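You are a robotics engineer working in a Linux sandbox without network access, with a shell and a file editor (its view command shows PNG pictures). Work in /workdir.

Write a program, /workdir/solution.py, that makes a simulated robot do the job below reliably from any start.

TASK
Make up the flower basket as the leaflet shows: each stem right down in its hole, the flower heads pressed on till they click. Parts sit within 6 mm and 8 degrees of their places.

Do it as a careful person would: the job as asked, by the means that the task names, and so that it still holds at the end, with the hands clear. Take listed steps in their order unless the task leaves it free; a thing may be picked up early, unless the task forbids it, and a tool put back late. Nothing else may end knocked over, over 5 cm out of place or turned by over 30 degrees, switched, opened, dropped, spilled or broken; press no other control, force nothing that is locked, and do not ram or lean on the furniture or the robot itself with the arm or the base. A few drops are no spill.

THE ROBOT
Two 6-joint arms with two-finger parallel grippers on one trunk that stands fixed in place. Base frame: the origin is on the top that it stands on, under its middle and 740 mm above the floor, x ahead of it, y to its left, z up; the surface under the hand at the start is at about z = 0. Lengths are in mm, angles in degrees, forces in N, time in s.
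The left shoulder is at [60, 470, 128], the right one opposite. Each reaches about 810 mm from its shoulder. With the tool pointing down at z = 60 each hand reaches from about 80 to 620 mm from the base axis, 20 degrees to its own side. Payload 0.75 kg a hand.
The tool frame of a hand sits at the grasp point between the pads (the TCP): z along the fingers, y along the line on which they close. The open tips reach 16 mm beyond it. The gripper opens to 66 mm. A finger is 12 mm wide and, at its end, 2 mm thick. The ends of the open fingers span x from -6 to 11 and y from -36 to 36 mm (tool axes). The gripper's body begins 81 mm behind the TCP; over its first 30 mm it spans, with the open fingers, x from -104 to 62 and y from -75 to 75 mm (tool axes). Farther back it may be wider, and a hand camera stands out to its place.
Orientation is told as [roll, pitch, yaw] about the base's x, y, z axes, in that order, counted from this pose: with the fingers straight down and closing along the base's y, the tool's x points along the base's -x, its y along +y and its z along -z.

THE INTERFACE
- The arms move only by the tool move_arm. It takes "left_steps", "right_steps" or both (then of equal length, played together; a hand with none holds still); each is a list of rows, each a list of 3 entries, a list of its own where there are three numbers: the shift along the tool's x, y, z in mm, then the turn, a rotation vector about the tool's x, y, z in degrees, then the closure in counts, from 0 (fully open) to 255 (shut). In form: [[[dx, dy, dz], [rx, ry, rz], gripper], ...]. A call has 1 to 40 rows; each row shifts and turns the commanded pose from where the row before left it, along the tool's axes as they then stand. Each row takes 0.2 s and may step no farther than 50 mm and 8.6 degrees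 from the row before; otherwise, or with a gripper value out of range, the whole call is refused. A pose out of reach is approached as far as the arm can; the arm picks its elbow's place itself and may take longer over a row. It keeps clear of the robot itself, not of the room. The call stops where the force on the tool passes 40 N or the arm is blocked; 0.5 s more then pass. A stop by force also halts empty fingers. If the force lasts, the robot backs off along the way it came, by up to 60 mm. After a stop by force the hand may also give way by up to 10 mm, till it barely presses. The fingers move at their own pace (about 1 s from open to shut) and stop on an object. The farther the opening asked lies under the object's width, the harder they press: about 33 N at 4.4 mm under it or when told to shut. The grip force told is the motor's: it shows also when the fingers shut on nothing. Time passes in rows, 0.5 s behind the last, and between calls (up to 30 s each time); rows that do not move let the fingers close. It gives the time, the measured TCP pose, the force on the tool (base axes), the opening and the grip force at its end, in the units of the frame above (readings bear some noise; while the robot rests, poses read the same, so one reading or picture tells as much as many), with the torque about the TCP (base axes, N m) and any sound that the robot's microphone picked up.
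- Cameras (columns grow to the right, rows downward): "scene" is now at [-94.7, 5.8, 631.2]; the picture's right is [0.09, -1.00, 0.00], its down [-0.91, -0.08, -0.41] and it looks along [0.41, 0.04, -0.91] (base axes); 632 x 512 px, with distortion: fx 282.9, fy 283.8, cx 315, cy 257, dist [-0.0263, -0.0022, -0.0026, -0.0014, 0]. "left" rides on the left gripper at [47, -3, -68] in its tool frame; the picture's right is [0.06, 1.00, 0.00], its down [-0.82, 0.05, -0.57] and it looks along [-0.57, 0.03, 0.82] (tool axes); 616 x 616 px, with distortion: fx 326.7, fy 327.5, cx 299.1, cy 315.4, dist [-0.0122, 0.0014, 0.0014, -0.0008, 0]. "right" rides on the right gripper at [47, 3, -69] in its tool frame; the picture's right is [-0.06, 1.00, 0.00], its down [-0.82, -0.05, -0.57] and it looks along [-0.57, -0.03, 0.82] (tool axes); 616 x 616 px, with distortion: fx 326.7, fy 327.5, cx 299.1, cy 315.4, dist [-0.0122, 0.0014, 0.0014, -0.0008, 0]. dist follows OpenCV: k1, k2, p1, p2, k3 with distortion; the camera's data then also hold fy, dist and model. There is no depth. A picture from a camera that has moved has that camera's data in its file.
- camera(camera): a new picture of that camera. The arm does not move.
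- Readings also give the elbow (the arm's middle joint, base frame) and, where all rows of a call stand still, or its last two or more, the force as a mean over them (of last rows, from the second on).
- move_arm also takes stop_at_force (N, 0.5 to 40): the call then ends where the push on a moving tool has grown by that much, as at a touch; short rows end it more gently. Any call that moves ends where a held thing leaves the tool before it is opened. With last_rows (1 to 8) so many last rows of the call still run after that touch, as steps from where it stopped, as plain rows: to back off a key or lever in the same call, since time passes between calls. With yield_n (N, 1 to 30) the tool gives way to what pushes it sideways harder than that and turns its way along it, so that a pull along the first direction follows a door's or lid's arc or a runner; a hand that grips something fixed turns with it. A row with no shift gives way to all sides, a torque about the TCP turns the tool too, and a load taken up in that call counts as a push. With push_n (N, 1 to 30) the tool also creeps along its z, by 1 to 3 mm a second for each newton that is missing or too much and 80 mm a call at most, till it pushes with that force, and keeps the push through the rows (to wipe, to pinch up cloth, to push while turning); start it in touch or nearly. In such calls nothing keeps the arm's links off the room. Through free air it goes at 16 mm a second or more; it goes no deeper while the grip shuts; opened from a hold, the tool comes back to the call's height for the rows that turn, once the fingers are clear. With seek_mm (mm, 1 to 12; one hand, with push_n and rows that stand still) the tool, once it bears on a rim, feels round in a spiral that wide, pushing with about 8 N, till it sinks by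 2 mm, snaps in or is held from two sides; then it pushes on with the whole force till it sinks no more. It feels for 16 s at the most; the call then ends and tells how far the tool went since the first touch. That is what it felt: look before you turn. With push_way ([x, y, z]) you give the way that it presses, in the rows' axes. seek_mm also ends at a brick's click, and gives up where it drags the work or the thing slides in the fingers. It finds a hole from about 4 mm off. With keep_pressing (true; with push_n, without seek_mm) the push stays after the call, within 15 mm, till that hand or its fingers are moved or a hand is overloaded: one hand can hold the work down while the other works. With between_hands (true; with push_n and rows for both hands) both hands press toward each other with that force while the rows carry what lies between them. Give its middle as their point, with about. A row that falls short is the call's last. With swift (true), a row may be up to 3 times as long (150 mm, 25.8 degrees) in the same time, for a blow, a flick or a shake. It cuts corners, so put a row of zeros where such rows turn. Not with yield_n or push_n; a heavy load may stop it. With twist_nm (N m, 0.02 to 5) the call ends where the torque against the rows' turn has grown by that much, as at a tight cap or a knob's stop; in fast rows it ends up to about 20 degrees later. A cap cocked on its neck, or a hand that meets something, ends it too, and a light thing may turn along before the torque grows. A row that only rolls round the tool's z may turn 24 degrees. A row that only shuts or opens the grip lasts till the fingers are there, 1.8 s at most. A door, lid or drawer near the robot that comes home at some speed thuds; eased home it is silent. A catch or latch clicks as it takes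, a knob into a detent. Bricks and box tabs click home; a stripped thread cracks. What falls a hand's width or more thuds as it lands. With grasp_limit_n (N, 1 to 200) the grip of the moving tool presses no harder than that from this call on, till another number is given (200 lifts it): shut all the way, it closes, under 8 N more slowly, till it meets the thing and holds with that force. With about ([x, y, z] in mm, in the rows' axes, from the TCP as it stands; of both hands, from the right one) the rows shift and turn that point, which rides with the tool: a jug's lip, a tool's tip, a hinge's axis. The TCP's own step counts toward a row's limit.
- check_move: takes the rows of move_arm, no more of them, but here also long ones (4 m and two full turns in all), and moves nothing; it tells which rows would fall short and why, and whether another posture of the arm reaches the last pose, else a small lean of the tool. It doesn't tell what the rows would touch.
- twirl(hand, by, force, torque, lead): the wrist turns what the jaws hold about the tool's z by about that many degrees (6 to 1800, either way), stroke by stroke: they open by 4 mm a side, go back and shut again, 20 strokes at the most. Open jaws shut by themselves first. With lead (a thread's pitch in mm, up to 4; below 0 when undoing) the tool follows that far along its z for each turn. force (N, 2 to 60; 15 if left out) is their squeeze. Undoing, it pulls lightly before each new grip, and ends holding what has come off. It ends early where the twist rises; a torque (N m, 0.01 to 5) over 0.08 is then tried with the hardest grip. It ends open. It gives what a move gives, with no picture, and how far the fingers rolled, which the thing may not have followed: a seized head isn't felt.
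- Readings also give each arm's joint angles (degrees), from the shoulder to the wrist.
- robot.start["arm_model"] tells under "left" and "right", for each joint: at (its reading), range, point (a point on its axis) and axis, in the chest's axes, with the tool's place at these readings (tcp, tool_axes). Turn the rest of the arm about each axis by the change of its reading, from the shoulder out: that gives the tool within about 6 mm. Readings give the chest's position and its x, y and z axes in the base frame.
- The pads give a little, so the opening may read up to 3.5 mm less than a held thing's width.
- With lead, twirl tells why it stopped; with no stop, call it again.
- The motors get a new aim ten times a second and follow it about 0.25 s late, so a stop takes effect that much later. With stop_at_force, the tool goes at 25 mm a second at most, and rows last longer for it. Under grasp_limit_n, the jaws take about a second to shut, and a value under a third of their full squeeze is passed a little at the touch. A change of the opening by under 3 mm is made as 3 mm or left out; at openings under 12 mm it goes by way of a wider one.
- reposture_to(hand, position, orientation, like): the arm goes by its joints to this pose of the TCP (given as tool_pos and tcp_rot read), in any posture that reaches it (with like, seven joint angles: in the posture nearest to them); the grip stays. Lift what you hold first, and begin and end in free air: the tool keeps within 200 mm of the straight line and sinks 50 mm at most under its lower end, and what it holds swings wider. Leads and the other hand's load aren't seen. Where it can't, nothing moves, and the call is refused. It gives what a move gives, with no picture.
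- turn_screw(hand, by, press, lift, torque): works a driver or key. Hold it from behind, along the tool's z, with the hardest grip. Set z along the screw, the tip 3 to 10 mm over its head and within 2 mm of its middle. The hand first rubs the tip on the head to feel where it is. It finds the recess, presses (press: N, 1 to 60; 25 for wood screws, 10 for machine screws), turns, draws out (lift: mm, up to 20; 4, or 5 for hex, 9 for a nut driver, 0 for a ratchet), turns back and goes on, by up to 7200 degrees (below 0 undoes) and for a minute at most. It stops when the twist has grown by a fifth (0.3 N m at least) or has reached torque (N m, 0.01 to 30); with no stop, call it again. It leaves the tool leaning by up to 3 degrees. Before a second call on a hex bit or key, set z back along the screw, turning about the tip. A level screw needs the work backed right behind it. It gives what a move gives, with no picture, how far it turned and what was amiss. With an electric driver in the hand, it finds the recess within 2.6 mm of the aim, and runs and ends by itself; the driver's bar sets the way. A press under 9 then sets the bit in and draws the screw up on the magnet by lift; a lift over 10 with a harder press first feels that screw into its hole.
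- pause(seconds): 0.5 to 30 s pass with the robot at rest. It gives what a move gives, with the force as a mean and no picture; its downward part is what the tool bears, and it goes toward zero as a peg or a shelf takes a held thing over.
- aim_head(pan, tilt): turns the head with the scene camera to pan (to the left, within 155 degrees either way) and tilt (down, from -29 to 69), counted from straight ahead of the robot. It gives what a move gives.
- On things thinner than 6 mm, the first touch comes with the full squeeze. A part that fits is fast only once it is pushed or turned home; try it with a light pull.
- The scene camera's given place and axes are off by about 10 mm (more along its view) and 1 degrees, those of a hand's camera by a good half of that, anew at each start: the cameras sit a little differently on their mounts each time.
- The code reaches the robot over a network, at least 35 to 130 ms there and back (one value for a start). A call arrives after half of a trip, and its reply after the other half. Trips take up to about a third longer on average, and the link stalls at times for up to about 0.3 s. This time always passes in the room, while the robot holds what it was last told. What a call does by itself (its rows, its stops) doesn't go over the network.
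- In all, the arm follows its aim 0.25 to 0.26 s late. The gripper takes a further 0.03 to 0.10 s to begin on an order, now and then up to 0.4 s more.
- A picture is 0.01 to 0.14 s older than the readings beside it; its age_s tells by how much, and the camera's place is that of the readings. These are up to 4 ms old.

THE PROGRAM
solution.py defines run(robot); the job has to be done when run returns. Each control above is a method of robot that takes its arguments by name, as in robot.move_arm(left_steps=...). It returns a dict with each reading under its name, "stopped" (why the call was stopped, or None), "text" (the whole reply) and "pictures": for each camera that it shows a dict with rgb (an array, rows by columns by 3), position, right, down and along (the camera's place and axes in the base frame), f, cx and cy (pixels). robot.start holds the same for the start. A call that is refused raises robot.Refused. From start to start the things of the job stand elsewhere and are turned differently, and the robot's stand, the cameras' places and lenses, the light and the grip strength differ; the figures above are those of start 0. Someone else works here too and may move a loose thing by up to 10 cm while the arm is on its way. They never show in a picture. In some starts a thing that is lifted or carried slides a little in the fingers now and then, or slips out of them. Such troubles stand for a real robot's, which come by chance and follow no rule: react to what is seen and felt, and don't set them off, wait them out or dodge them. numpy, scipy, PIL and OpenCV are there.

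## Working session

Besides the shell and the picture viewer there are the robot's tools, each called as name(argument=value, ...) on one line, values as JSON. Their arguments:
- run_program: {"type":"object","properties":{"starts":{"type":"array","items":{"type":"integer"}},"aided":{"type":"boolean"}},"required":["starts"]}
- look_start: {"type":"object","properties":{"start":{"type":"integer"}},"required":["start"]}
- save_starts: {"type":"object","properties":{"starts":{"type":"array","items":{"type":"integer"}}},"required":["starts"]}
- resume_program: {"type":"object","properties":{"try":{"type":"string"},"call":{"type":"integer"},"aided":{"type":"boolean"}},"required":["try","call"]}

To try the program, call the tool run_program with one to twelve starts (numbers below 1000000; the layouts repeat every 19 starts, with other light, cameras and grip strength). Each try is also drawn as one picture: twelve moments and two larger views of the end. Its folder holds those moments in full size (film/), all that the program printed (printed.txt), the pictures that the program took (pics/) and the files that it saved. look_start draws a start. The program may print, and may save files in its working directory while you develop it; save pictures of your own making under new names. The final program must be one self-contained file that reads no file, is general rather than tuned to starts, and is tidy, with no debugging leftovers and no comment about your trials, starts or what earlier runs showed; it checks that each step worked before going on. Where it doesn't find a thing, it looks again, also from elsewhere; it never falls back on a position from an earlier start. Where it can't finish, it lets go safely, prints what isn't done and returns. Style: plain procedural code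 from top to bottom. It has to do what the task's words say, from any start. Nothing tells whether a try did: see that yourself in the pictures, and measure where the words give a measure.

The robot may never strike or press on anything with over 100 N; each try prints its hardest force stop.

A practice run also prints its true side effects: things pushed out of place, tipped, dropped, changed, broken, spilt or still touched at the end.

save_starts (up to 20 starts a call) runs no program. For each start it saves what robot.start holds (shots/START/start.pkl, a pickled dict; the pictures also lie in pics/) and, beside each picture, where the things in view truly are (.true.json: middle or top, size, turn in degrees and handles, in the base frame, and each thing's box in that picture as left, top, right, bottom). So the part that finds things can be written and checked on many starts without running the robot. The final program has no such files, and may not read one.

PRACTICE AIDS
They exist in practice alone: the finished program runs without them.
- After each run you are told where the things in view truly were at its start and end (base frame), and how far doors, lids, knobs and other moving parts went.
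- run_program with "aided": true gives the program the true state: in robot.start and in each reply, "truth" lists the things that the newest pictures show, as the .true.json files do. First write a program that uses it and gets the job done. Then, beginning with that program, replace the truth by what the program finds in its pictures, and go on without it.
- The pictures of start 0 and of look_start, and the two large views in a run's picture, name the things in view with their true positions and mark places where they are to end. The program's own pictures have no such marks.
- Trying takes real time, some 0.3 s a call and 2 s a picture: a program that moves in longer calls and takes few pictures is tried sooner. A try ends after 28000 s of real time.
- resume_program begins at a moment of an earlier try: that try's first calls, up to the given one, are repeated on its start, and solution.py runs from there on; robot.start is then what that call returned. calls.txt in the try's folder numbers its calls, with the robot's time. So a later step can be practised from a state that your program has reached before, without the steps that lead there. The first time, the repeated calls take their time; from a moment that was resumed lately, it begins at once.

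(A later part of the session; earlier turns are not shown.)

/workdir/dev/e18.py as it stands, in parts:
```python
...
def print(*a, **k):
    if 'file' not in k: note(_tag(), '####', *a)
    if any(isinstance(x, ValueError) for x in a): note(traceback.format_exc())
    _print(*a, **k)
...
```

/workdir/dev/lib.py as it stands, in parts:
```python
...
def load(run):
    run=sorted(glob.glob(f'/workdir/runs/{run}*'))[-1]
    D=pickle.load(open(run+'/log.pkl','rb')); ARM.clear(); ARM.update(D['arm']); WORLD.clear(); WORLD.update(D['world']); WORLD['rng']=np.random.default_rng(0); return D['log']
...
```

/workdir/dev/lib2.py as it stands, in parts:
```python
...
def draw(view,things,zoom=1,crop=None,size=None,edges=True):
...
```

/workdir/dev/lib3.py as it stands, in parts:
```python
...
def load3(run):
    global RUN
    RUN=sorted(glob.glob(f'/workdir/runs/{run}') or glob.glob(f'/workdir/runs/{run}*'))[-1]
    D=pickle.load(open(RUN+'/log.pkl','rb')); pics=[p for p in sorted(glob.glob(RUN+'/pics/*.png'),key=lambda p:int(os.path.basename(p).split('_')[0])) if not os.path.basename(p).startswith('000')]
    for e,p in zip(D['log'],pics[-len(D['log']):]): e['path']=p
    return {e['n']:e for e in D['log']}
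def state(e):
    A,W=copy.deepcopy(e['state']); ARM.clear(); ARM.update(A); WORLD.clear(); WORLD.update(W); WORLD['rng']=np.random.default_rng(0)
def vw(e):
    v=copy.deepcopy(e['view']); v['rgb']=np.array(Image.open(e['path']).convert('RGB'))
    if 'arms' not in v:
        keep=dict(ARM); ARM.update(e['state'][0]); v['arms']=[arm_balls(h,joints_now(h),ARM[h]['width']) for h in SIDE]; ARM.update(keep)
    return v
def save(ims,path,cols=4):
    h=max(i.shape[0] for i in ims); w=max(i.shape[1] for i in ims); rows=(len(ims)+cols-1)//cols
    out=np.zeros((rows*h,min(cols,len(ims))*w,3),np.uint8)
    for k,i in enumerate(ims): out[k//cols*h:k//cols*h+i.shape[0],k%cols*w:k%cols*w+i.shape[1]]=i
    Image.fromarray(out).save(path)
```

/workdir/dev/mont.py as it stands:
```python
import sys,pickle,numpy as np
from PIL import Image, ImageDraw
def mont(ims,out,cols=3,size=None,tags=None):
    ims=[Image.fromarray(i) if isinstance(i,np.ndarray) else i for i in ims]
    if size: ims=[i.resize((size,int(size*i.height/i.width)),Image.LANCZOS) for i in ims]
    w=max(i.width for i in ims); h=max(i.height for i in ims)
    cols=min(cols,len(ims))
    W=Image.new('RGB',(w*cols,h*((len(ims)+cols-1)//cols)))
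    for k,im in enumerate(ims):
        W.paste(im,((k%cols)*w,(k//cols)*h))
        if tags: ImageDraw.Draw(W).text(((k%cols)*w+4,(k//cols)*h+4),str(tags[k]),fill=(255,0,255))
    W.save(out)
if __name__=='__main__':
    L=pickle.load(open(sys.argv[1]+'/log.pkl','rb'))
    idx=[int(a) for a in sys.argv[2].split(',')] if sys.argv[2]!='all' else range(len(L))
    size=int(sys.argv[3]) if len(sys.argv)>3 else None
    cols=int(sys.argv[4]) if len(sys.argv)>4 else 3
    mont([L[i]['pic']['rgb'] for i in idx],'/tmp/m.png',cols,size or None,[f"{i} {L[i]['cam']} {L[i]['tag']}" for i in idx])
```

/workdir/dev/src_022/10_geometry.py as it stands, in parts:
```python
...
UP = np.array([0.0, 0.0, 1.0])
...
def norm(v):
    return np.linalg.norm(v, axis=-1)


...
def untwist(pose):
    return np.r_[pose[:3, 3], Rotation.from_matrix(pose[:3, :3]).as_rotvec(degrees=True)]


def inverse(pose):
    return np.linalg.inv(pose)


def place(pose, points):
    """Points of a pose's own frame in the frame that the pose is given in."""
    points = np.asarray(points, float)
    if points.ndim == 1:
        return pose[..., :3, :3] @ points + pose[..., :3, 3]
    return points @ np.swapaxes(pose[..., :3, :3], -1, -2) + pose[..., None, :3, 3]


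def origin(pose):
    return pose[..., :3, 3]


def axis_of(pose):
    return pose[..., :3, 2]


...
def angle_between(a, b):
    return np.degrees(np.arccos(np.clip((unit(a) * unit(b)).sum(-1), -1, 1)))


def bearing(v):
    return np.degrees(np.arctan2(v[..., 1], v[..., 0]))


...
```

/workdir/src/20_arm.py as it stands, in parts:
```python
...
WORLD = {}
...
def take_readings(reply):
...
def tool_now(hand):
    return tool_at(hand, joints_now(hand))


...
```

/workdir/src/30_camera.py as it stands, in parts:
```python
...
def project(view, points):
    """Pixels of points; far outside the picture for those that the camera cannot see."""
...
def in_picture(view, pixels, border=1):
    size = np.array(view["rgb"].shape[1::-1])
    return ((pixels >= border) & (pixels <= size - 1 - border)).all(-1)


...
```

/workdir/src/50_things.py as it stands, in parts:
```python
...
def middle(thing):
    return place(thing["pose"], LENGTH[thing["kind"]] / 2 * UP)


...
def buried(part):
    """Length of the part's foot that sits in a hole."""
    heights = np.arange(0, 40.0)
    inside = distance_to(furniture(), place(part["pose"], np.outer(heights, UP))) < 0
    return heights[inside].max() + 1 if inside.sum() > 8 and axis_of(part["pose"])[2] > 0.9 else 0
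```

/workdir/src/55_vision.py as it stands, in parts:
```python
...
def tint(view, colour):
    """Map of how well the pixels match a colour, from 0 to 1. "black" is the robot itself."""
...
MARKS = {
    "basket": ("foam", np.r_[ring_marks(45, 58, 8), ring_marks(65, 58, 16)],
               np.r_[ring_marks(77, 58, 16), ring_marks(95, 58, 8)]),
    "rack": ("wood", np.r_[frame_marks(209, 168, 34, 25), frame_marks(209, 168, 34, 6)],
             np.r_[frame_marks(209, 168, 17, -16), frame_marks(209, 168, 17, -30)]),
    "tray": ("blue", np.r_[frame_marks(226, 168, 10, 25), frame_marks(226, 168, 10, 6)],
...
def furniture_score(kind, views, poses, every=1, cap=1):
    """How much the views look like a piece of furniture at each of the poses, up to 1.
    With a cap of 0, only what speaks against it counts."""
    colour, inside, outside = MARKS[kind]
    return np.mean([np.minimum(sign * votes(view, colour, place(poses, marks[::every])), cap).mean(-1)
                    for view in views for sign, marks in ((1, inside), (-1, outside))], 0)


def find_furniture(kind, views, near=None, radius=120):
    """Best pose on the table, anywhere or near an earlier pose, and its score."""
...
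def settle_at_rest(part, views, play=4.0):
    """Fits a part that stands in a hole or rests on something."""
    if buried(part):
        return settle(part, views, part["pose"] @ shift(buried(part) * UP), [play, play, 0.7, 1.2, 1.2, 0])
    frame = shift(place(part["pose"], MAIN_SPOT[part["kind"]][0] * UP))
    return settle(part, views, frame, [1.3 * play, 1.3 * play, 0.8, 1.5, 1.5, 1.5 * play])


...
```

```bash
cd /workdir && cat > /tmp/a.py <<'EOF'
exec(open('/workdir/dev/lib3.py').read())
L=load3('024_start6')
ims=[]
for n,e in L.items():
    if 56<=n<=92 or n in (46,47,48,49):
        print(n,e['view']['camera'],e['stack'][-3:], origin(e['view']['pose']))
        state(e); v=vw(e)
        im=draw(v,[WORLD['leaflet']])
        p=project(v,np.array([555,-232,11.])); cv2.circle(im,tuple(p.round().astype(int).tolist()),25,(255,0,0),1)
        cv2.putText(im,str(n),(5,25),0,0.8,(255,255,0),2)
        ims.append(cv2.resize(im,(400,400)))
save(ims,'/tmp/a.png',5)
print(WORLD['leaflet']['pose'])
print([t for t in e['truth'] if t['name']=='leaflet'])
EOF
python /tmp/a.py; cat dev/lib.py
```

```text
47 right ['g', 'survey', 'inspect'] [266.59 -71.06 291.56]
49 scene ['g', 'prepare', 'overview'] [-88.5   0.  636. ]
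58 right ['g', 'seek', 'inspect'] [ 523.87 -216.12  219.69]
60 right ['g', 'seek', 'inspect'] [ 395.19 -332.54  224.68]
62 right ['g', 'seek', 'inspect'] [ 580.2  -401.07  225.23]
64 right ['g', 'seek', 'inspect'] [ 379.2  -579.91  254.91]
66 right ['g', 'seek', 'inspect'] [ 228.01 -500.56  209.09]
68 right ['g', 'seek', 'inspect'] [ 380.29 -373.62  206.55]
70 right ['g', 'seek', 'inspect'] [409.58 -86.26 222.38]
72 right ['g', 'seek', 'inspect'] [305.68  17.48 194.93]
74 right ['g', 'seek', 'inspect'] [354.8  -47.05 219.13]
76 right ['g', 'seek', 'inspect'] [ 540.38 -385.33  210.77]
78 right ['g', 'seek', 'inspect'] [ 392.82 -283.53  258.43]
80 right ['g', 'seek', 'inspect'] [ 494.26 -122.52  213.6 ]
82 right ['g', 'seek', 'inspect'] [308.71  37.16 232.22]
84 right ['g', 'seek', 'inspect'] [209.11 -64.99 196.31]
86 right ['g', 'seek', 'inspect'] [ 357.92 -121.37  197.79]
88 right ['g', 'seek', 'inspect'] [ 326.78 -404.15  260.97]
90 right ['g', 'seek', 'inspect'] [ 183.8  -299.64  214.  ]
92 right ['g', 'seek', 'inspect'] [ 355.93 -201.22  212.19]
[[  1.     0.05   0.   500.39]
 [ -0.05   1.     0.    11.24]
 [  0.     0.     1.     0.  ]
 [  0.     0.     0.     1.  ]]
[]
import glob,sys,os
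sys.path.insert(0,'/workdir/dev')
for f in sorted(glob.glob('/workdir/src/*.py')): exec(compile(open(f).read(),f,'exec'))
exec(open('/workdir/dev/devlib.py').read())
from mont import mont
from PIL import Image
def load(run):
    run=sorted(glob.glob(f'/workdir/runs/{run}*'))[-1]
    D=pickle.load(open(run+'/log.pkl','rb')); ARM.clear(); ARM.update(D['arm']); WORLD.clear(); WORLD.update(D['world']); WORLD['rng']=np.random.default_rng(0); return D['log']
def rectify(view,foot,axis,length,half=28,res=0.1):
    # picture laid onto the plane through the axis that faces the camera
    side=unit(np.cross(axis,foot-origin(view['pose'])))
    s,t=np.meshgrid(np.arange(length+4,-4,-res),np.arange(-half,half,res),indexing='ij')
    im=sample(view['rgb'],project(view,foot+s[...,None]*axis+t[...,None]*side))
    im=(255*(im/255.)**.7).astype(np.uint8)
    for k in range(0,int(length)+4,10):
        y=int((length+4-k)/res); cv2.line(im,(0,y),(25,y),(255,0,0),1); cv2.putText(im,str(k),(0,y),0,.5,(255,0,0))
    for k in range(-20,21,10): x=int((k+half)/res); cv2.line(im,(x,0),(x,15),(255,0,0),1)
    return im
def plot(Y,title='',w=800,h=330,X=None):
    Y=np.atleast_2d(np.asarray(Y,float).T).T; im=np.full((h,w,3),255,np.uint8); lo,hi=np.nanmin(Y),np.nanmax(Y); X=np.arange(len(Y)) if X is None else np.asarray(X)
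    fy=lambda v:int(h-15-(v-lo)/(hi-lo+1e-9)*(h-35)); fx=lambda v:int(45+(v-X.min())/(np.ptp(X)+1e-9)*(w-55))
    st=10**np.floor(np.log10((hi-lo)/2.5+1e-9)); st*=2 if (hi-lo)/st>12 else 1
    for v in np.arange(np.ceil(lo/st)*st,hi,st): cv2.line(im,(45,fy(v)),(w,fy(v)),(220,220,220)); cv2.putText(im,f'{v:.3g}',(0,fy(v)+4),0,.4,(0,0,0))
    for v in np.linspace(X.min(),X.max(),9): cv2.putText(im,f'{v:.0f}',(fx(v)-12,h-2),0,.4,(0,0,0))
    for k in range(Y.shape[1]): cv2.polylines(im,[np.array([[fx(x),fy(v)] for x,v in zip(X,Y[:,k]) if v==v])],False,[(255,0,0),(0,160,0),(0,0,255),(200,150,0),(200,0,200),(0,170,170)][k%6],1,cv2.LINE_AA)
    cv2.putText(im,title,(50,14),0,.5,(0,0,0)); return im
```

View /tmp/a.png

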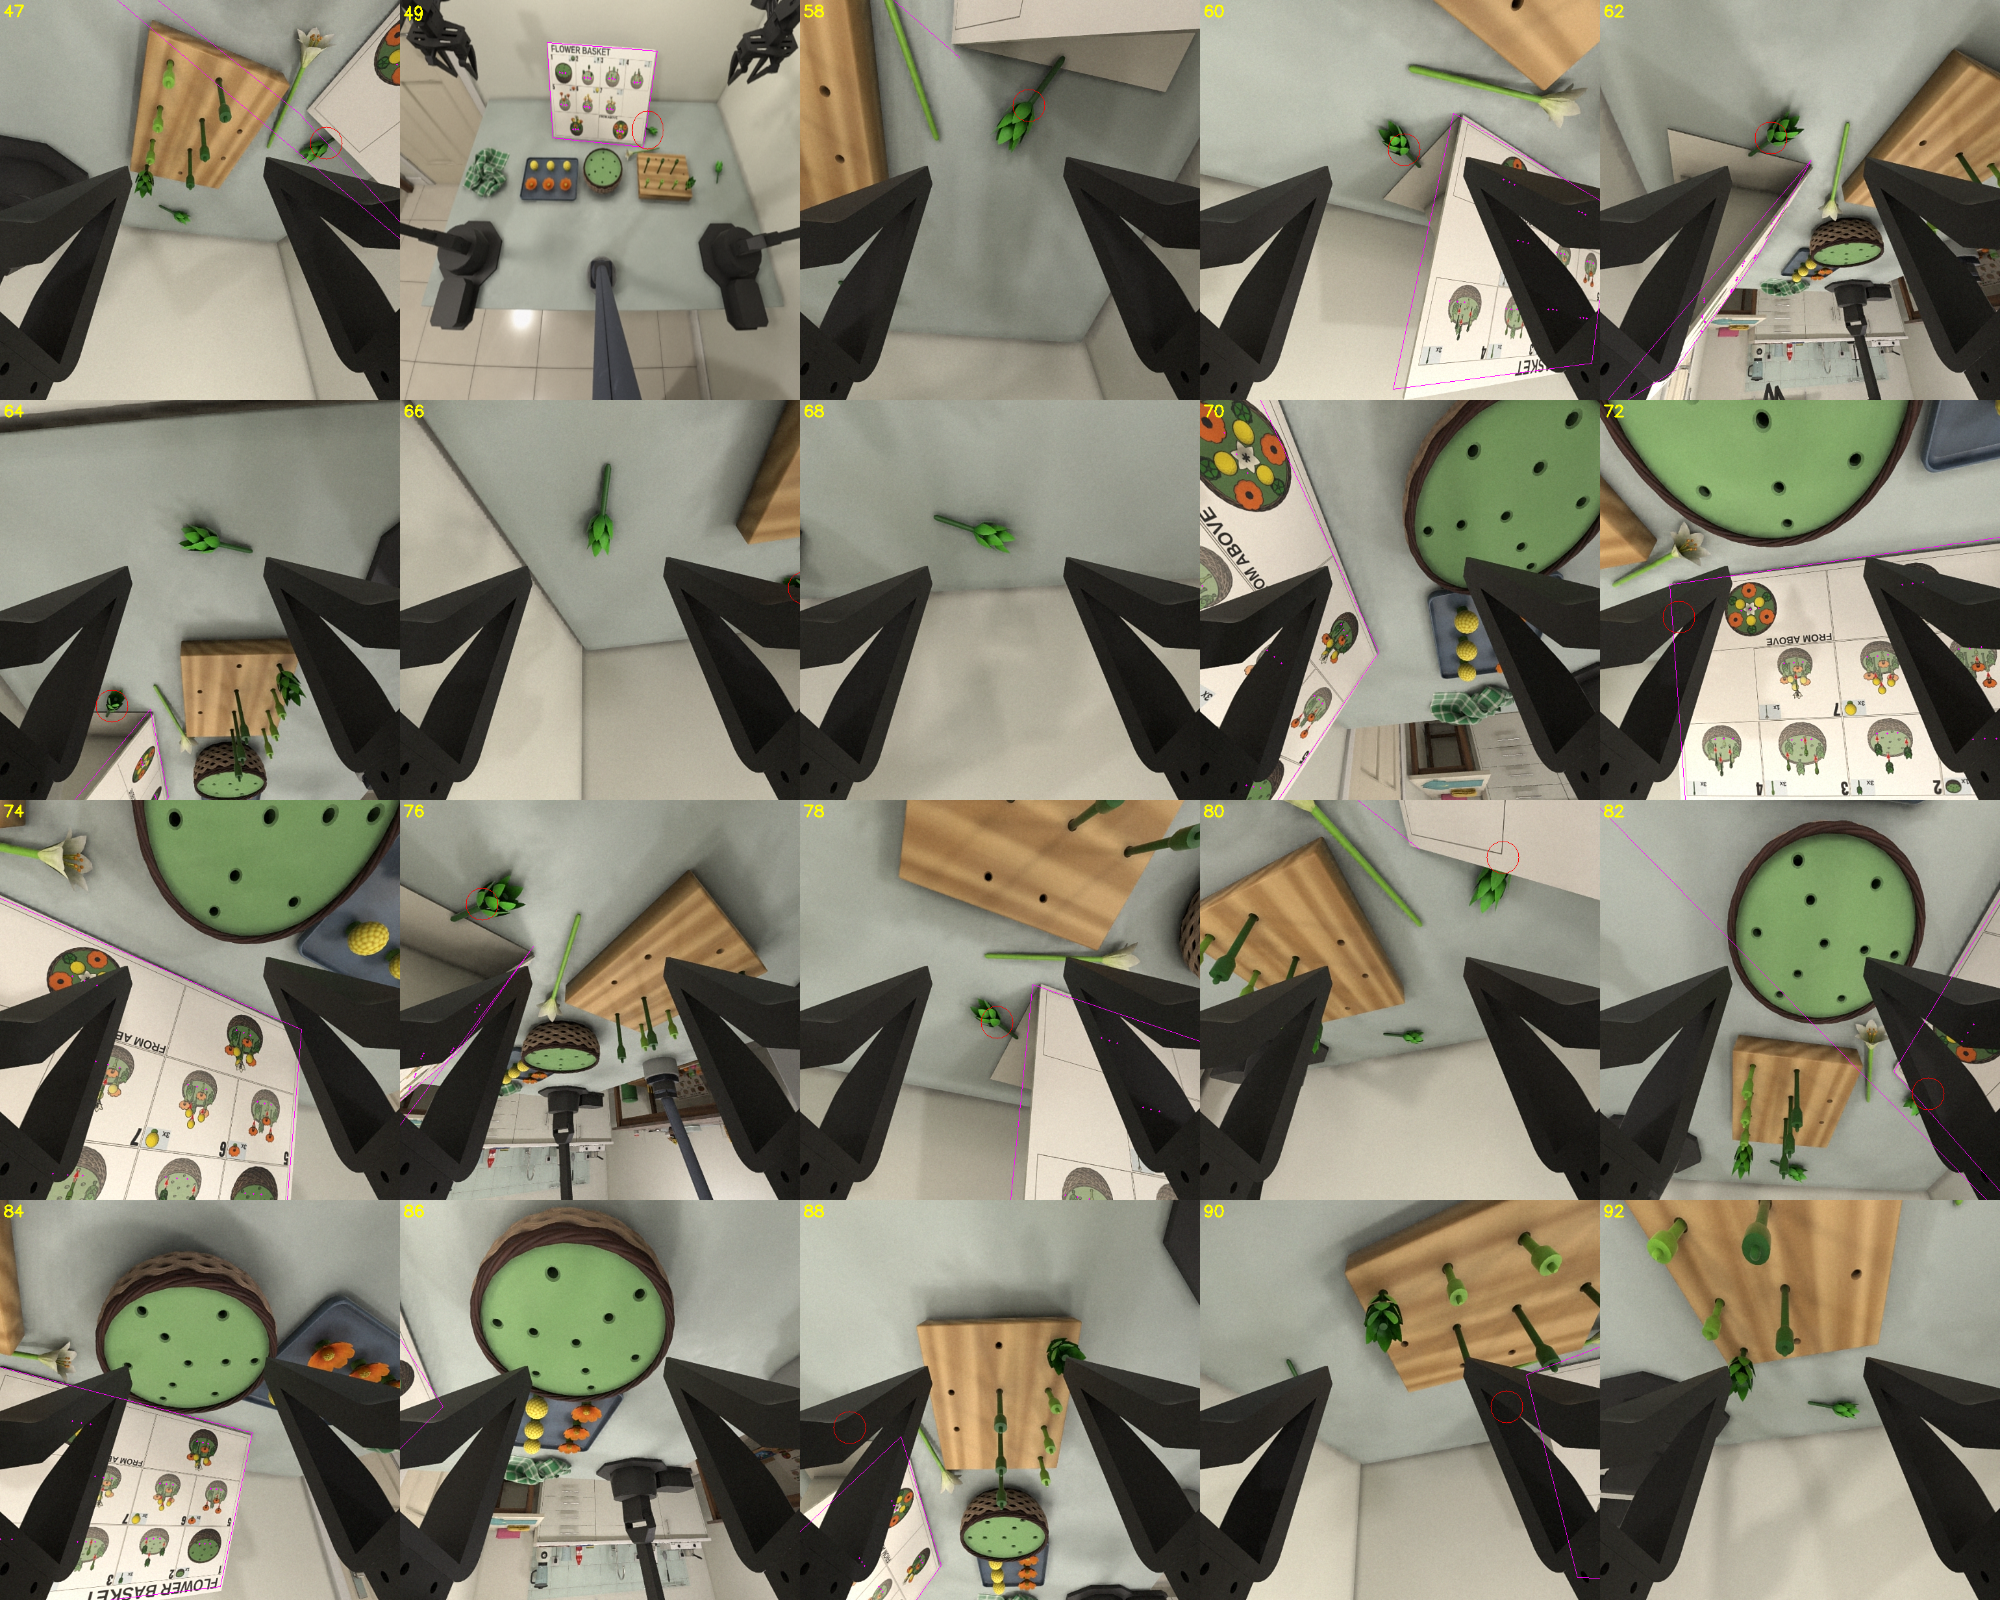

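```bash
cd /workdir && cat > /tmp/a.py <<'EOF'
exec(open('/workdir/dev/lib3.py').read())
L=load3('024_start6')
ims=[]
for n in (58,60,62,76):
    e=L[n]; state(e); v=vw(e)
    im=v['rgb'].copy()
    P=WORLD['leaflet']['pose']
    for x in range(0,201,20):
        for y in range(-240,-159,10):
            p=project(v,place(P,[x,y,0.])); cv2.circle(im,tuple(p.round().astype(int).tolist()),2 if (y==-200 or x==100) else 1,(255,0,0) if y==-200 else (0,0,255),-1)
    ims.append(im)
save(ims,'/tmp/a.png',2)
for e in L.values():
    t=[t for t in e['truth'] if 'leafl' in t['name']]
    if t: print(t); break
EOF
python /tmp/a.py
```

```text
(no output)
```

View /tmp/a.png

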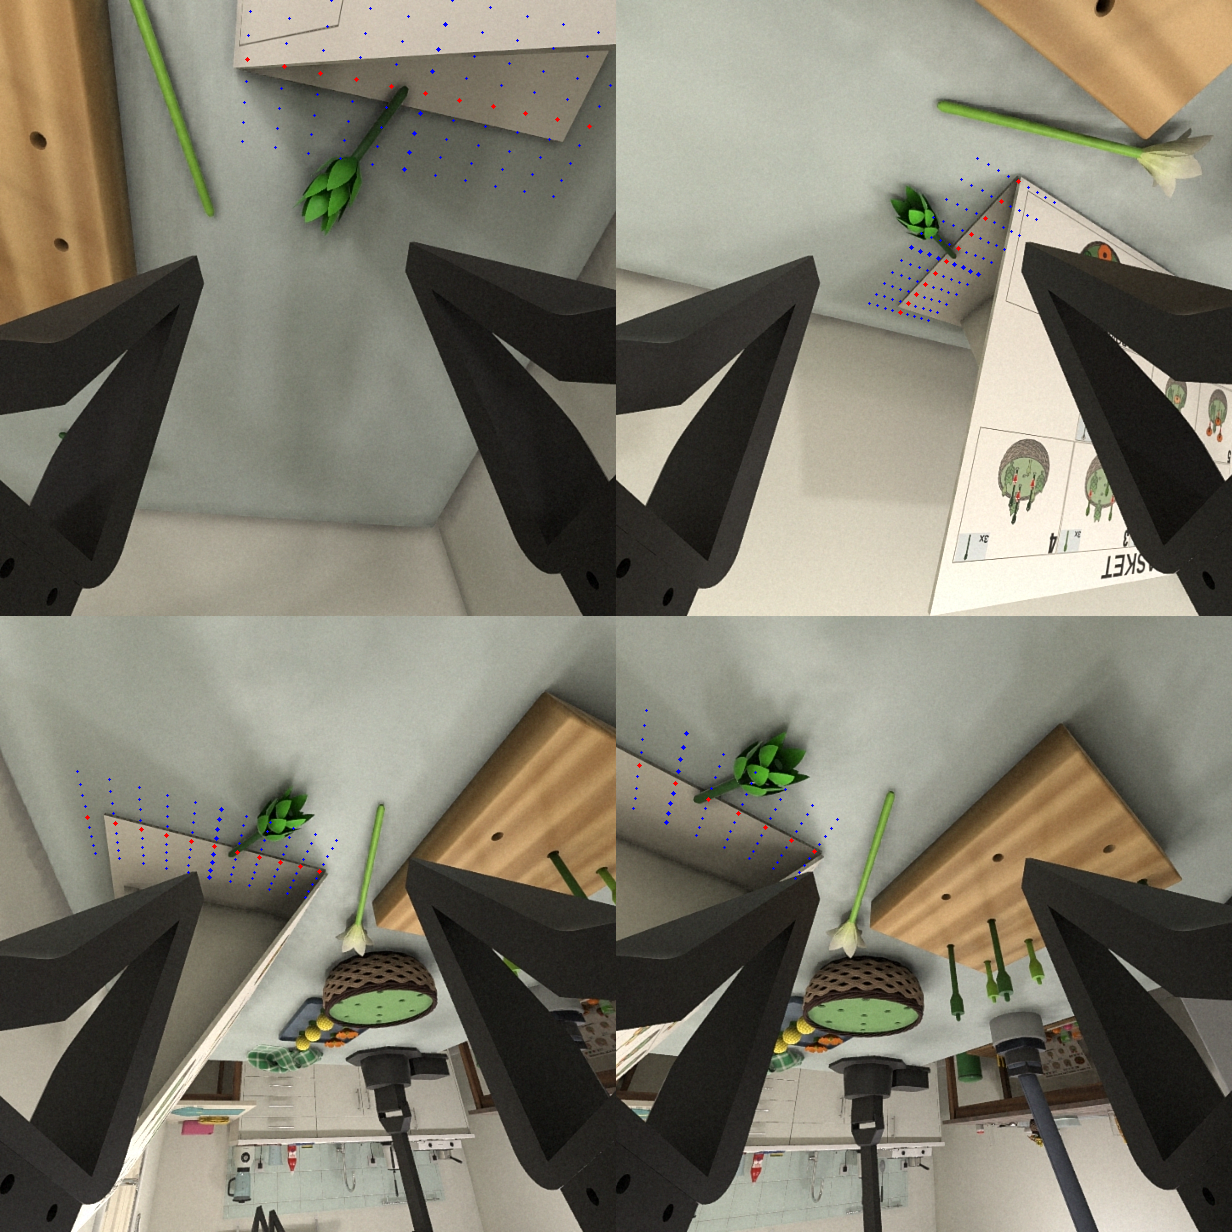

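```bash
cd /workdir && cat > /tmp/a.py <<'EOF'
exec(open('/workdir/dev/lib3.py').read())
ims=[]
for s,c in ((4,(419,-327,12)),(14,(438,-74,12)),(18,(350,-266,12))):
    L=load3(f'024_start{s}')
    D=pickle.load(open(RUN+'/log.pkl','rb'))
    c=np.array(c,float)
    k=[]
    for n,e in L.items():
        if n>110 or e['view']['camera']=='scene' or 'seek' not in e['stack']: continue
        state(e); v=vw(e); p=project(v,c)
        if in_picture(v,p,90) and tint(v,'black')[int(p[1]),int(p[0])]<.5: k.append((norm(origin(v['pose'])-c),n))
    for _,n in sorted(k)[:3]:
        e=L[n]; state(e); v=vw(e)
        im=draw(v,[],2,(c,95),500); cv2.putText(im,f'{s}:{n}',(5,25),0,0.8,(255,255,0),2); ims.append(im)
    while len(ims)%3: ims.append(ims[-1]*0)
    state(dict(state=D['end']))
    print(s,[(p['kind'],origin(p['pose']),axis_of(p['pose'])) for p in WORLD['parts'] if not buried(p) and 'head' not in p['kind']], untwist(WORLD['rack']['pose']), untwist(WORLD['leaflet']['pose']), origin(WORLD['basket']['pose']))
save(ims,'/tmp/a.png',3)
EOF
python /tmp/a.py
```

```text
4 [('lily', array([ 370.06, -108.76,    3.07]), array([0.28, 0.95, 0.11])), ('leaf sprig', array([ 397.35, -367.73,    2.71]), array([0.37, 0.91, 0.17]))] [ 320.69 -215.2    -0.      0.      0.    -89.75] [472.77  17.17   0.     0.     0.     7.08] [318.54  31.85   1.76]
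14 [('lily', array([ 434.96, -244.73,    4.03]), array([-0.16,  0.98,  0.11])), ('leaf sprig', array([438.05, -38.57,   2.18]), array([-0.06, -0.98,  0.19]))] [ 319.88 -222.      0.      0.     -0.    -90.87] [482.73   8.15   0.     0.     0.     2.48] [302.64  26.47   0.18]
18 [('leaf sprig', array([ 345.45, -309.33,    1.62]), array([0.04, 0.99, 0.16]))] [ 249.46 -212.38   -0.      0.      0.    -91.34] [425.11  -9.82   0.     0.     0.     1.54] [285.02  14.15  -0.18]
```

View /tmp/a.png

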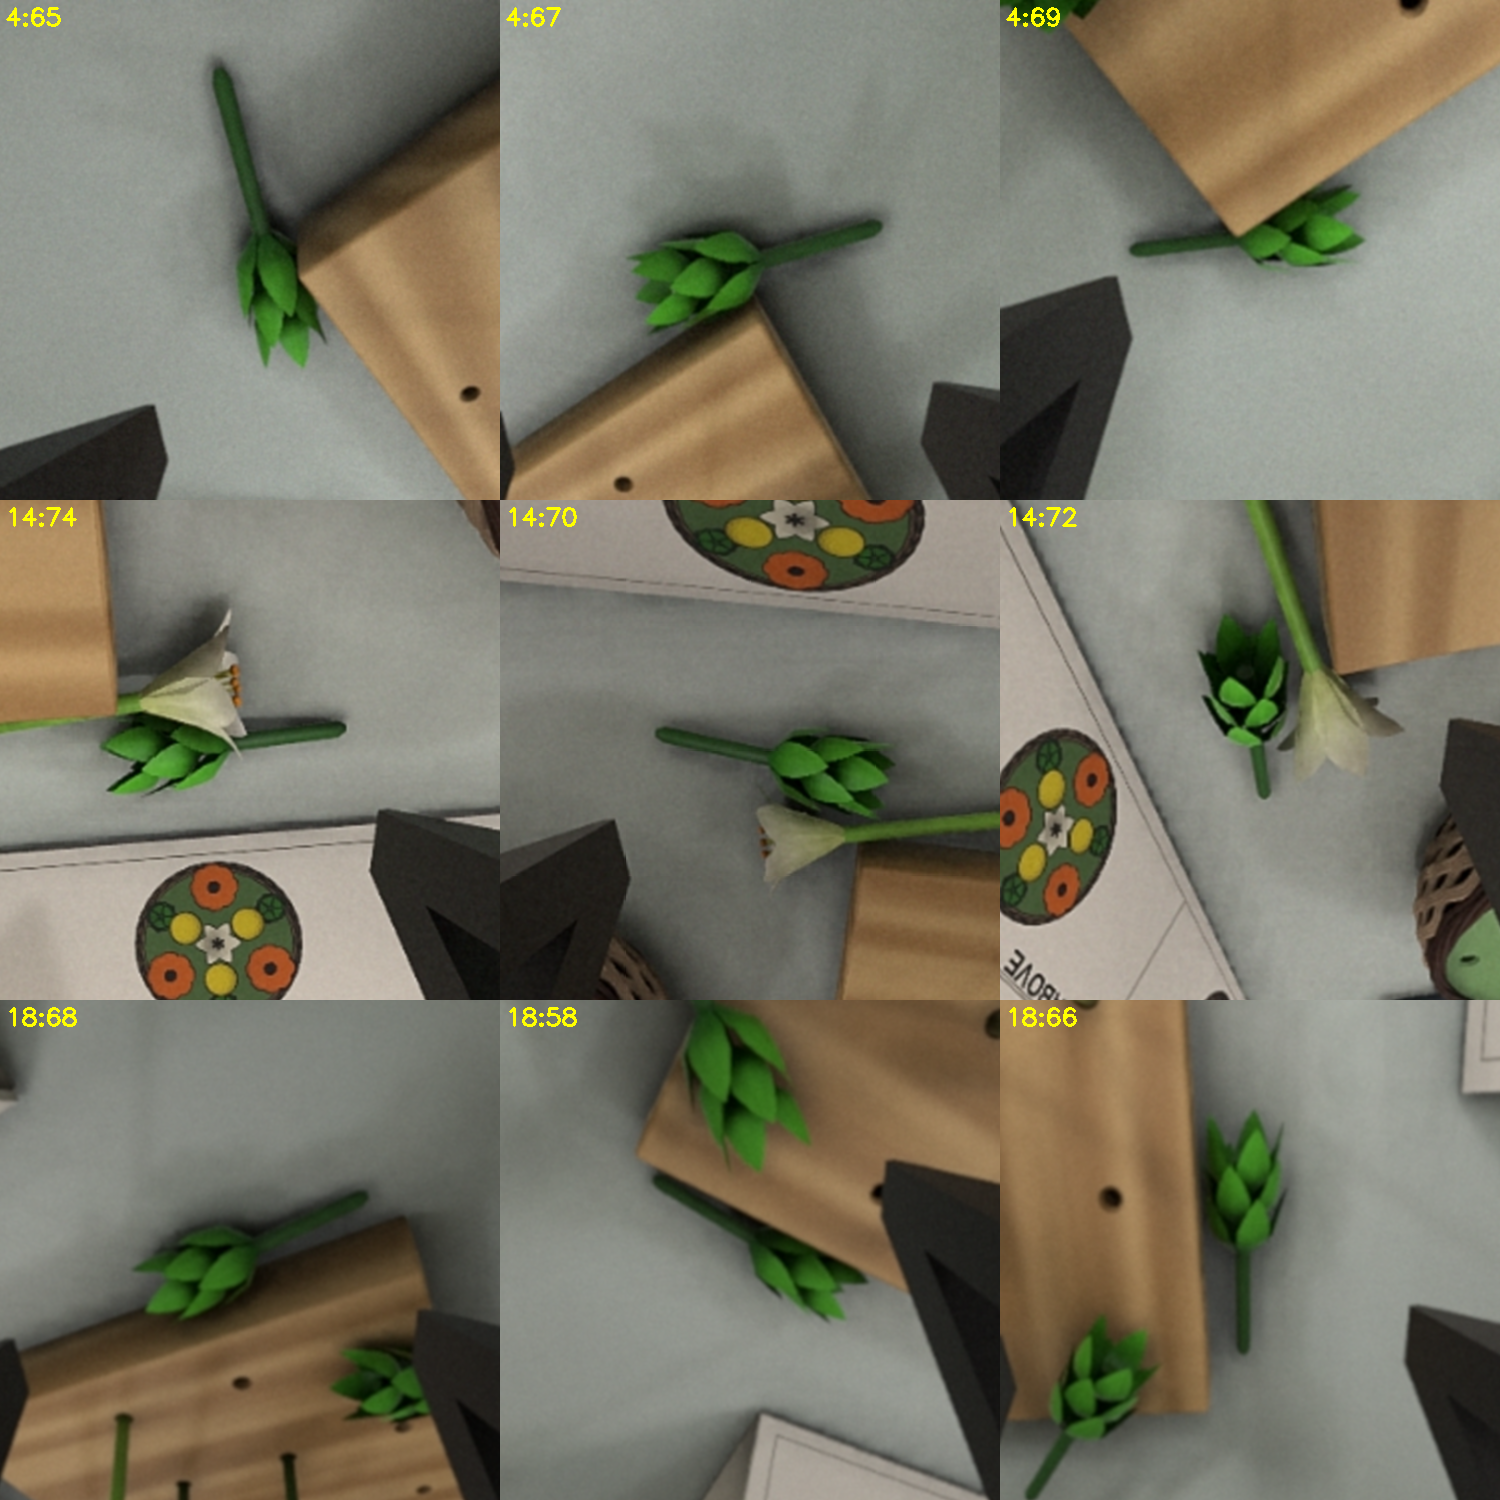

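```bash
cd /workdir && cat > /tmp/a.py <<'EOF'
exec(open('/workdir/dev/lib3.py').read())
L=load3('024_start1')
ims=[]
for a,b in ((349,350),(356,357)):
    state(L[b]); own=vw(L[a]); scene=vw(L[b])
    old=WORLD['basket']['seen']; new=find_furniture('basket',[scene,own],old)[0]
    print(origin(old),origin(WORLD['basket']['pose']),origin(new),[t['centre'] for t in L[b]['truth'] if t['name']=='basket'])
    for v in (scene,own):
        print(v['camera'],[[round(float(furniture_score('basket',[v],p,cap=c)),2) for p in (old,WORLD['basket']['pose'],new)] for c in (1,0)])
        im=v['rgb'].copy()
        for P,col in ((old,(255,0,0)),(new,(0,0,255))):
            for p in project(v,place(P,MARKS['basket'][1])): cv2.circle(im,tuple(p.round().astype(int).tolist()),2,col,-1)
        ims.append(im); ims.append(np.dstack([(255*tint(v,'foam')).astype(np.uint8),(255*tint(v,'foam')).astype(np.uint8),(255*tint(v,'black')).astype(np.uint8)]))
save(ims[:4],'/tmp/a.png',2)
EOF
python /tmp/a.py
```

```text
[277.09  -4.46   0.  ] [278.07  -5.32   0.55] [271.11   6.11   0.  ] []
scene [[0.1, 0.1, 0.12], [0.0, 0.0, 0.0]]
left [[0.29, 0.39, 0.64], [-0.32, -0.25, -0.15]]
[277.09  -4.46   0.  ] [278.07  -5.32   0.55] [271.52   5.83   0.  ] []
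scene [[0.12, 0.1, 0.13], [0.0, 0.0, -0.0]]
left [[0.29, 0.43, 0.63], [-0.32, -0.25, -0.15]]
```

View /tmp/a.png

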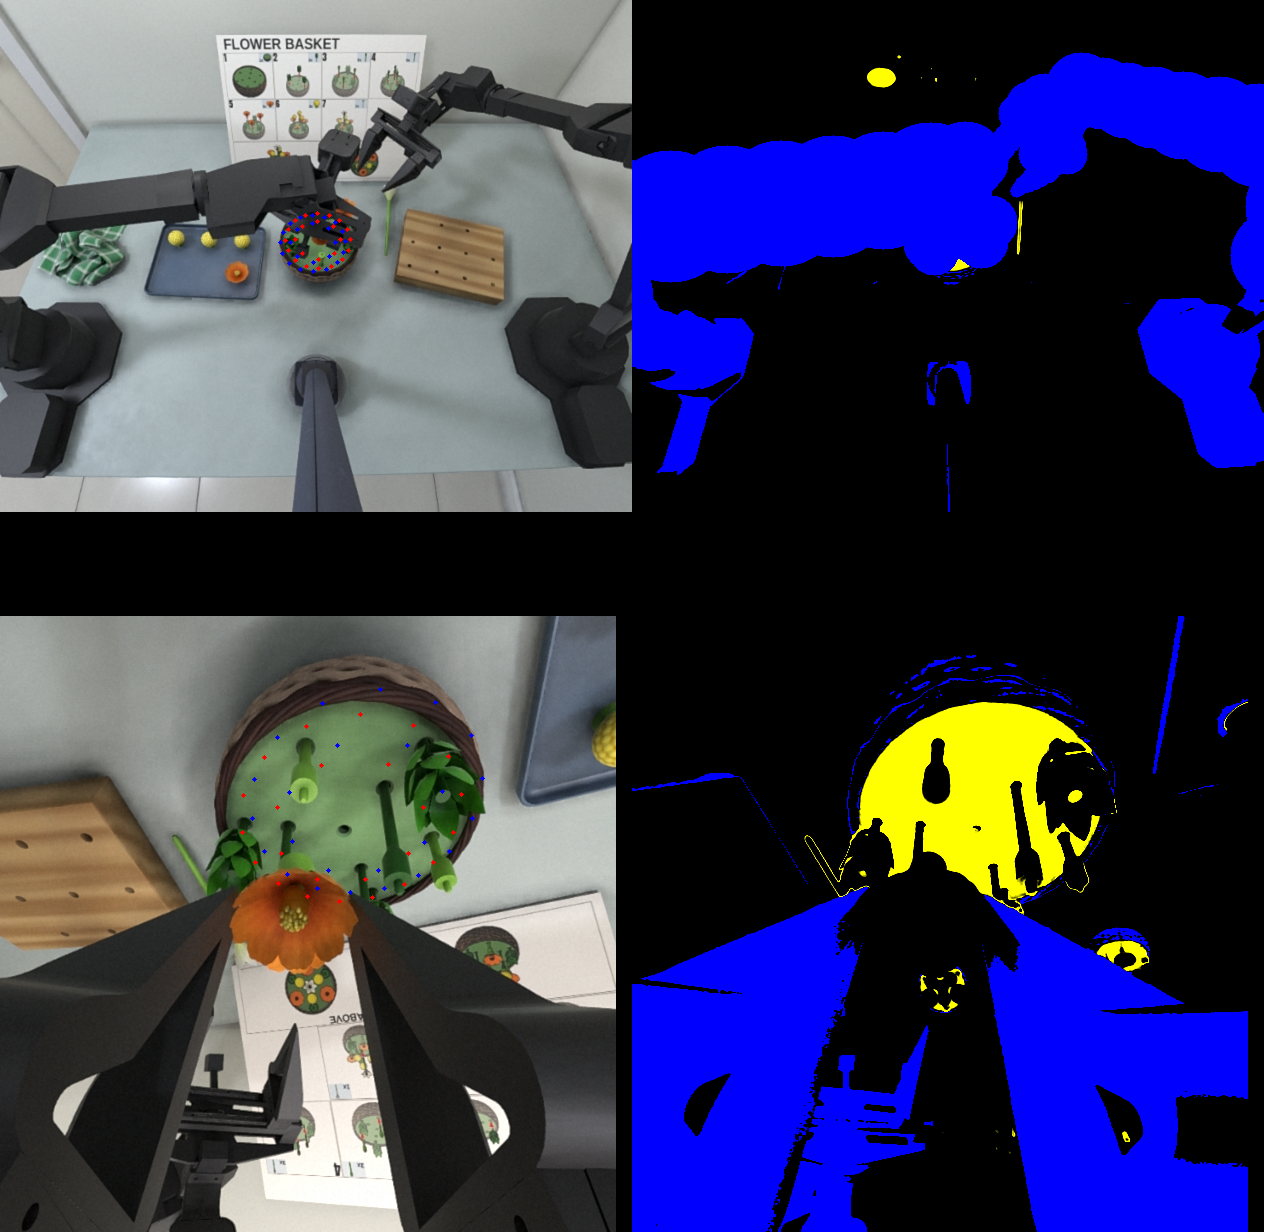

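```bash
cd /workdir && cat > /tmp/a.py <<'EOF'
import pickle,glob,numpy as np
for r in sorted(glob.glob('/workdir/runs/02[1-4]_start*')):
    try: D=pickle.load(open(r+'/log.pkl','rb'))
    except Exception as e: print(r,'x'); continue
    last={}; out=[]; names=set()
    for e in D['log']:
        if e['n']>620: break
        for t in e['truth']:
            names.add(t['name'])
            if t['name'] in ('leaf sprig','short stem','long stem','cosmos head','pompom head'): continue
            c=np.array(t['centre'],float)
            if t['name'] in last and np.linalg.norm(c-last[t['name']][1])>3 and not (t['name']=='lily' and c[2]>60 and e['n']>500): out.append(f"{t['name']} {last[t['name']][0]}->{e['n']} {(c-last[t['name']][1]).round()} {e['stack'][-2:]}")
            last[t['name']]=(e['n'],c)
    print(r.split('/')[-1],out[:6])
print(names)
EOF
python /tmp/a.py
```

```text
021_start8 []
022_start8 []
023_start0 []
023_start17 []
023_start3 []
024_start0 []
024_start1 ["lily 86->94 [ 7. 27.  0.] ['g', 'hover']"]
024_start13 []
024_start14 []
024_start15 []
024_start16 []
024_start18 []
024_start4 []
024_start5 []
024_start6 []
024_start7 []
024_start9 []
{'cosmos head', 'foam-filled basket', 'short stem', 'stem block', 'long stem', 'leaf sprig', 'pompom head', 'lily'}
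```

```bash
cd /workdir && for s in 9 13; do grep -B6 -A8 "not gripped" runs/024_start$s/notes.txt | head -16 | cut -c1-200; echo; done; grep -h "pick_up width" runs/024_start{0,1,5,6,7,9,13,15,16}/notes.txt | awk '{print $NF}' | awk '$1>24' | sort -n | tr '\n' ' '
```

```text
[370 t441] lower to -2.0: [-0.14 -0.88  0.57] F [ 11.1 -15.    2.9] 
!! 373 heard: snap
[374 t447] relax load 9.0 snaps 1 
[378 t450] settle 0.91 cosmos head [364.3  -37.57 107.46] tilt 0.8 true-est [-4.3   1.57 -0.46] tilt 0 z [94.0, 119.0] 
[378 t450] choose_grip == cosmos head [286.5  251.66  16.59] tilt 0.0 hold ['left', 21.0, 20.0, 9.0] worth 8.2 open 66 lean 20 
[381 t454] settle 0.92 cosmos head [288.27 250.79  16.71] tilt 0.1 true-est [-3.27  2.21  0.29] tilt 0 z [4.0, 29.0] 
[386 t463] #### Trouble: the cosmos head was not gripped as planned
[386 t463] > take_stock 
[389 t467] > seek cosmos head
[395 t476] search cosmos head [299.81 176.42  17.62] tilt 13.4 worth 1.70 true-est [-4.81  0.58 -0.62] tilt 0 z [4.0, 29.0] 
[401 t482] search cosmos head [297.34 176.6   17.91] tilt 3.9 worth 1.87 true-est [-2.34  0.4  -0.91] tilt 0 z [4.0, 29.0] 
[401 t482] choose_grip == cosmos head [297.34 176.6   17.91] tilt 3.9 hold ['left', 21.0, 30.0, 9.0] worth 8.8 open 66 lean 28 
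[404 t487] settle 0.87 cosmos head [297.31 175.97  17.94] tilt 3.6 true-est [-2.31  1.03 -0.94] tilt 0 z [4.0, 29.0] 
[408 t494] pick_up width 32.2 
[414 t499] settle 0.94 short stem [273.91 -76.86  60.94] tilt 0.3 true-est [-3.91  1.86  1.06] tilt 0 z [22.0, 101.0] 

[395 t460] lower to -2.0: [-3.17 -0.09  2.98] F [ 0.1 -1.7  6.2] 
!! 397 heard: snap
[398 t464] relax load 6.0 snaps 2 
[402 t468] settle 0.90 cosmos head [365.01  62.86 104.17] tilt 0.3 true-est [0.99 3.14 2.83] tilt 0 z [94.0, 119.0] 
[402 t468] choose_grip == cosmos head [254.51 330.28  16.62] tilt 0.0 hold ['left', 21.0, 20.0, 9.0] worth 7.2 open 66 lean 20 
[405 t472] settle 0.92 cosmos head [254.4  328.87  16.73] tilt 0.1 true-est [2.6  3.13 0.27] tilt 0 z [4.0, 29.0] 
[410 t481] #### Trouble: the cosmos head was not gripped as planned
[410 t481] > take_stock 
[414 t486] > seek cosmos head
[420 t495] search cosmos head [288.08 273.6   17.65] tilt 11.6 worth 1.83 true-est [-0.08  3.4  -0.65] tilt 0 z [4.0, 29.0] 
[420 t495] choose_grip == cosmos head [288.08 273.6   17.65] tilt 11.6 hold ['left', 21.0, 10.0, 9.0] worth 7.5 open 66 lean 22 
[423 t499] settle 0.92 cosmos head [288.11 273.98  17.61] tilt 11.6 true-est [-0.11  3.02 -0.61] tilt 0 z [4.0, 29.0] 
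[429 t508] pick_up width 32.2 
[435 t514] settle 0.83 short stem [280.19  17.93  63.89] tilt 1.1 true-est [-0.19  1.07 -1.89] tilt 0 z [22.0, 101.0] 
[435 t514] settle 0.59 cosmos head [278.38  18.87 160.9 ] tilt 0.8 true-est [-0.38  0.13  0.1 ] tilt 11 z [142.0, 180.0] 

26.9 27.2 27.6 27.9 28.1 28.4 28.5 29.3 31.0 31.3 31.4 31.5 31.6 31.8 31.9 31.9 31.9 32.1 32.1 32.1 32.2 32.2 32.2 32.2 32.2 32.2 32.4 32.4 32.4 32.4 32.9 32.9 33.2 33.7 33.7 33.7 33.9 
```

```bash
cd /workdir && cat > /tmp/a.py <<'EOF'
exec(open('/workdir/dev/lib3.py').read())
ims=[]
for s in (9,13,5):
    L=load3(f'024_start{s}')
    D=pickle.load(open(RUN+'/log.pkl','rb'))
    M={m['n']:m for m in D['moves']}
    for n,e in L.items():
        if n<620 and e['stack'][-1]=='pick_up' and e['view']['camera']=='left':
            state(e); v=vw(e)
            k=n+1
            while 'set_opening' not in M[k]['by']: k+=1
            r=M[k-1]['r']; take_readings(r); T=tool_now('left')
            pads=place(T,[3,0,9.])
            part=min(WORLD['parts'],key=lambda p:norm(middle(p)-pads))
            if part['kind']!='cosmos head': continue
            settle_at_rest(part,[v])
            tr=min([t for t in e['truth'] if t['name']=='cosmos head'],key=lambda t:norm(np.array(t['centre'])-middle(part)))
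            print(s,n,'grip pt in tool',place(inverse(T)@part['pose'],21*UP),'foot z %.1f'%part['pose'][2,3],'lean %.0f'%angle_between(axis_of(T),-UP),'ytilt %.1f'%np.degrees(T[2,1]),'heading %.0f'%bearing(T[:3,1]),'true-est',np.array(tr['centre'])-middle(part),'yaw',tr['yaw'],'width',M[k]['r']['left_width'],M[k]['r']['left_finger_force'], 'F',M[k]['r']['left_force'])
            ims.append(draw(v,[part],3,(middle(part),35),400))
save(ims,'/tmp/a.png',4)
EOF
python /tmp/a.py
```

```text
9 346 grip pt in tool [ 3.38 -0.81  7.61] foot z 4.2 lean 20 ytilt 0.4 heading 42 true-est [-3.86  2.07  0.3 ] yaw -92.0 width 32.2 32.0 F [-1.9, 1.8, 3.1]
9 381 grip pt in tool [ 1.95 -0.43  8.39] foot z 4.2 lean 20 ytilt 0.1 heading 36 true-est [-3.26  2.21  0.29] yaw -92.0 width 0.0 25.6 F [0.2, 0.0, 2.9]
9 404 grip pt in tool [ 2.43 -0.44  8.79] foot z 5.5 lean 27 ytilt 2.6 heading 30 true-est [-2.33  1.02 -0.95] yaw -92.0 width 32.2 32.2 F [-2.5, 2.5, 1.9]
13 338 grip pt in tool [ 1.25 -0.09  7.8 ] foot z 4.2 lean 20 ytilt 0.1 heading 43 true-est [0.78 2.67 0.35] yaw -84.0 width 32.2 29.1 F [-1.3, 1.9, 1.8]
13 375 grip pt in tool [ 1.85 -0.7   9.69] foot z 4.2 lean 20 ytilt 0.0 heading 43 true-est [0.71 3.33 0.28] yaw -84.0 width 32.2 29.6 F [1.1, 0.0, 4.5]
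13 405 grip pt in tool [ 2.35 -0.25  8.74] foot z 4.2 lean 20 ytilt -0.1 heading -31 true-est [2.59 3.13 0.27] yaw -84.0 width 0.0 21.7 F [-1.1, 0.4, 1.3]
13 423 grip pt in tool [0.53 0.64 6.83] foot z 5.4 lean 21 ytilt 0.1 heading 48 true-est [ 0.1   2.9  -0.61] yaw -85.0 width 32.2 29.3 F [-0.3, 0.0, 2.0]
5 366 grip pt in tool [3.37 0.55 8.25] foot z 4.1 lean 20 ytilt -0.0 heading 40 true-est [-0.67 -0.74  0.43] yaw -84.0 width 32.1 30.6 F [-2.0, 3.2, 1.9]
5 402 grip pt in tool [ 3.08 -0.46  9.  ] foot z 4.1 lean 20 ytilt 0.3 heading 42 true-est [-0.9   0.22  0.39] yaw -84.0 width 32.4 31.7 F [-0.7, 0.1, 7.4]
5 436 grip pt in tool [ 2.8  -0.6   8.76] foot z 4.1 lean 20 ytilt 0.1 heading 39 true-est [-0.61  0.15  0.44] yaw -84.0 width 32.4 29.3 F [0.9, 1.2, 6.9]
```

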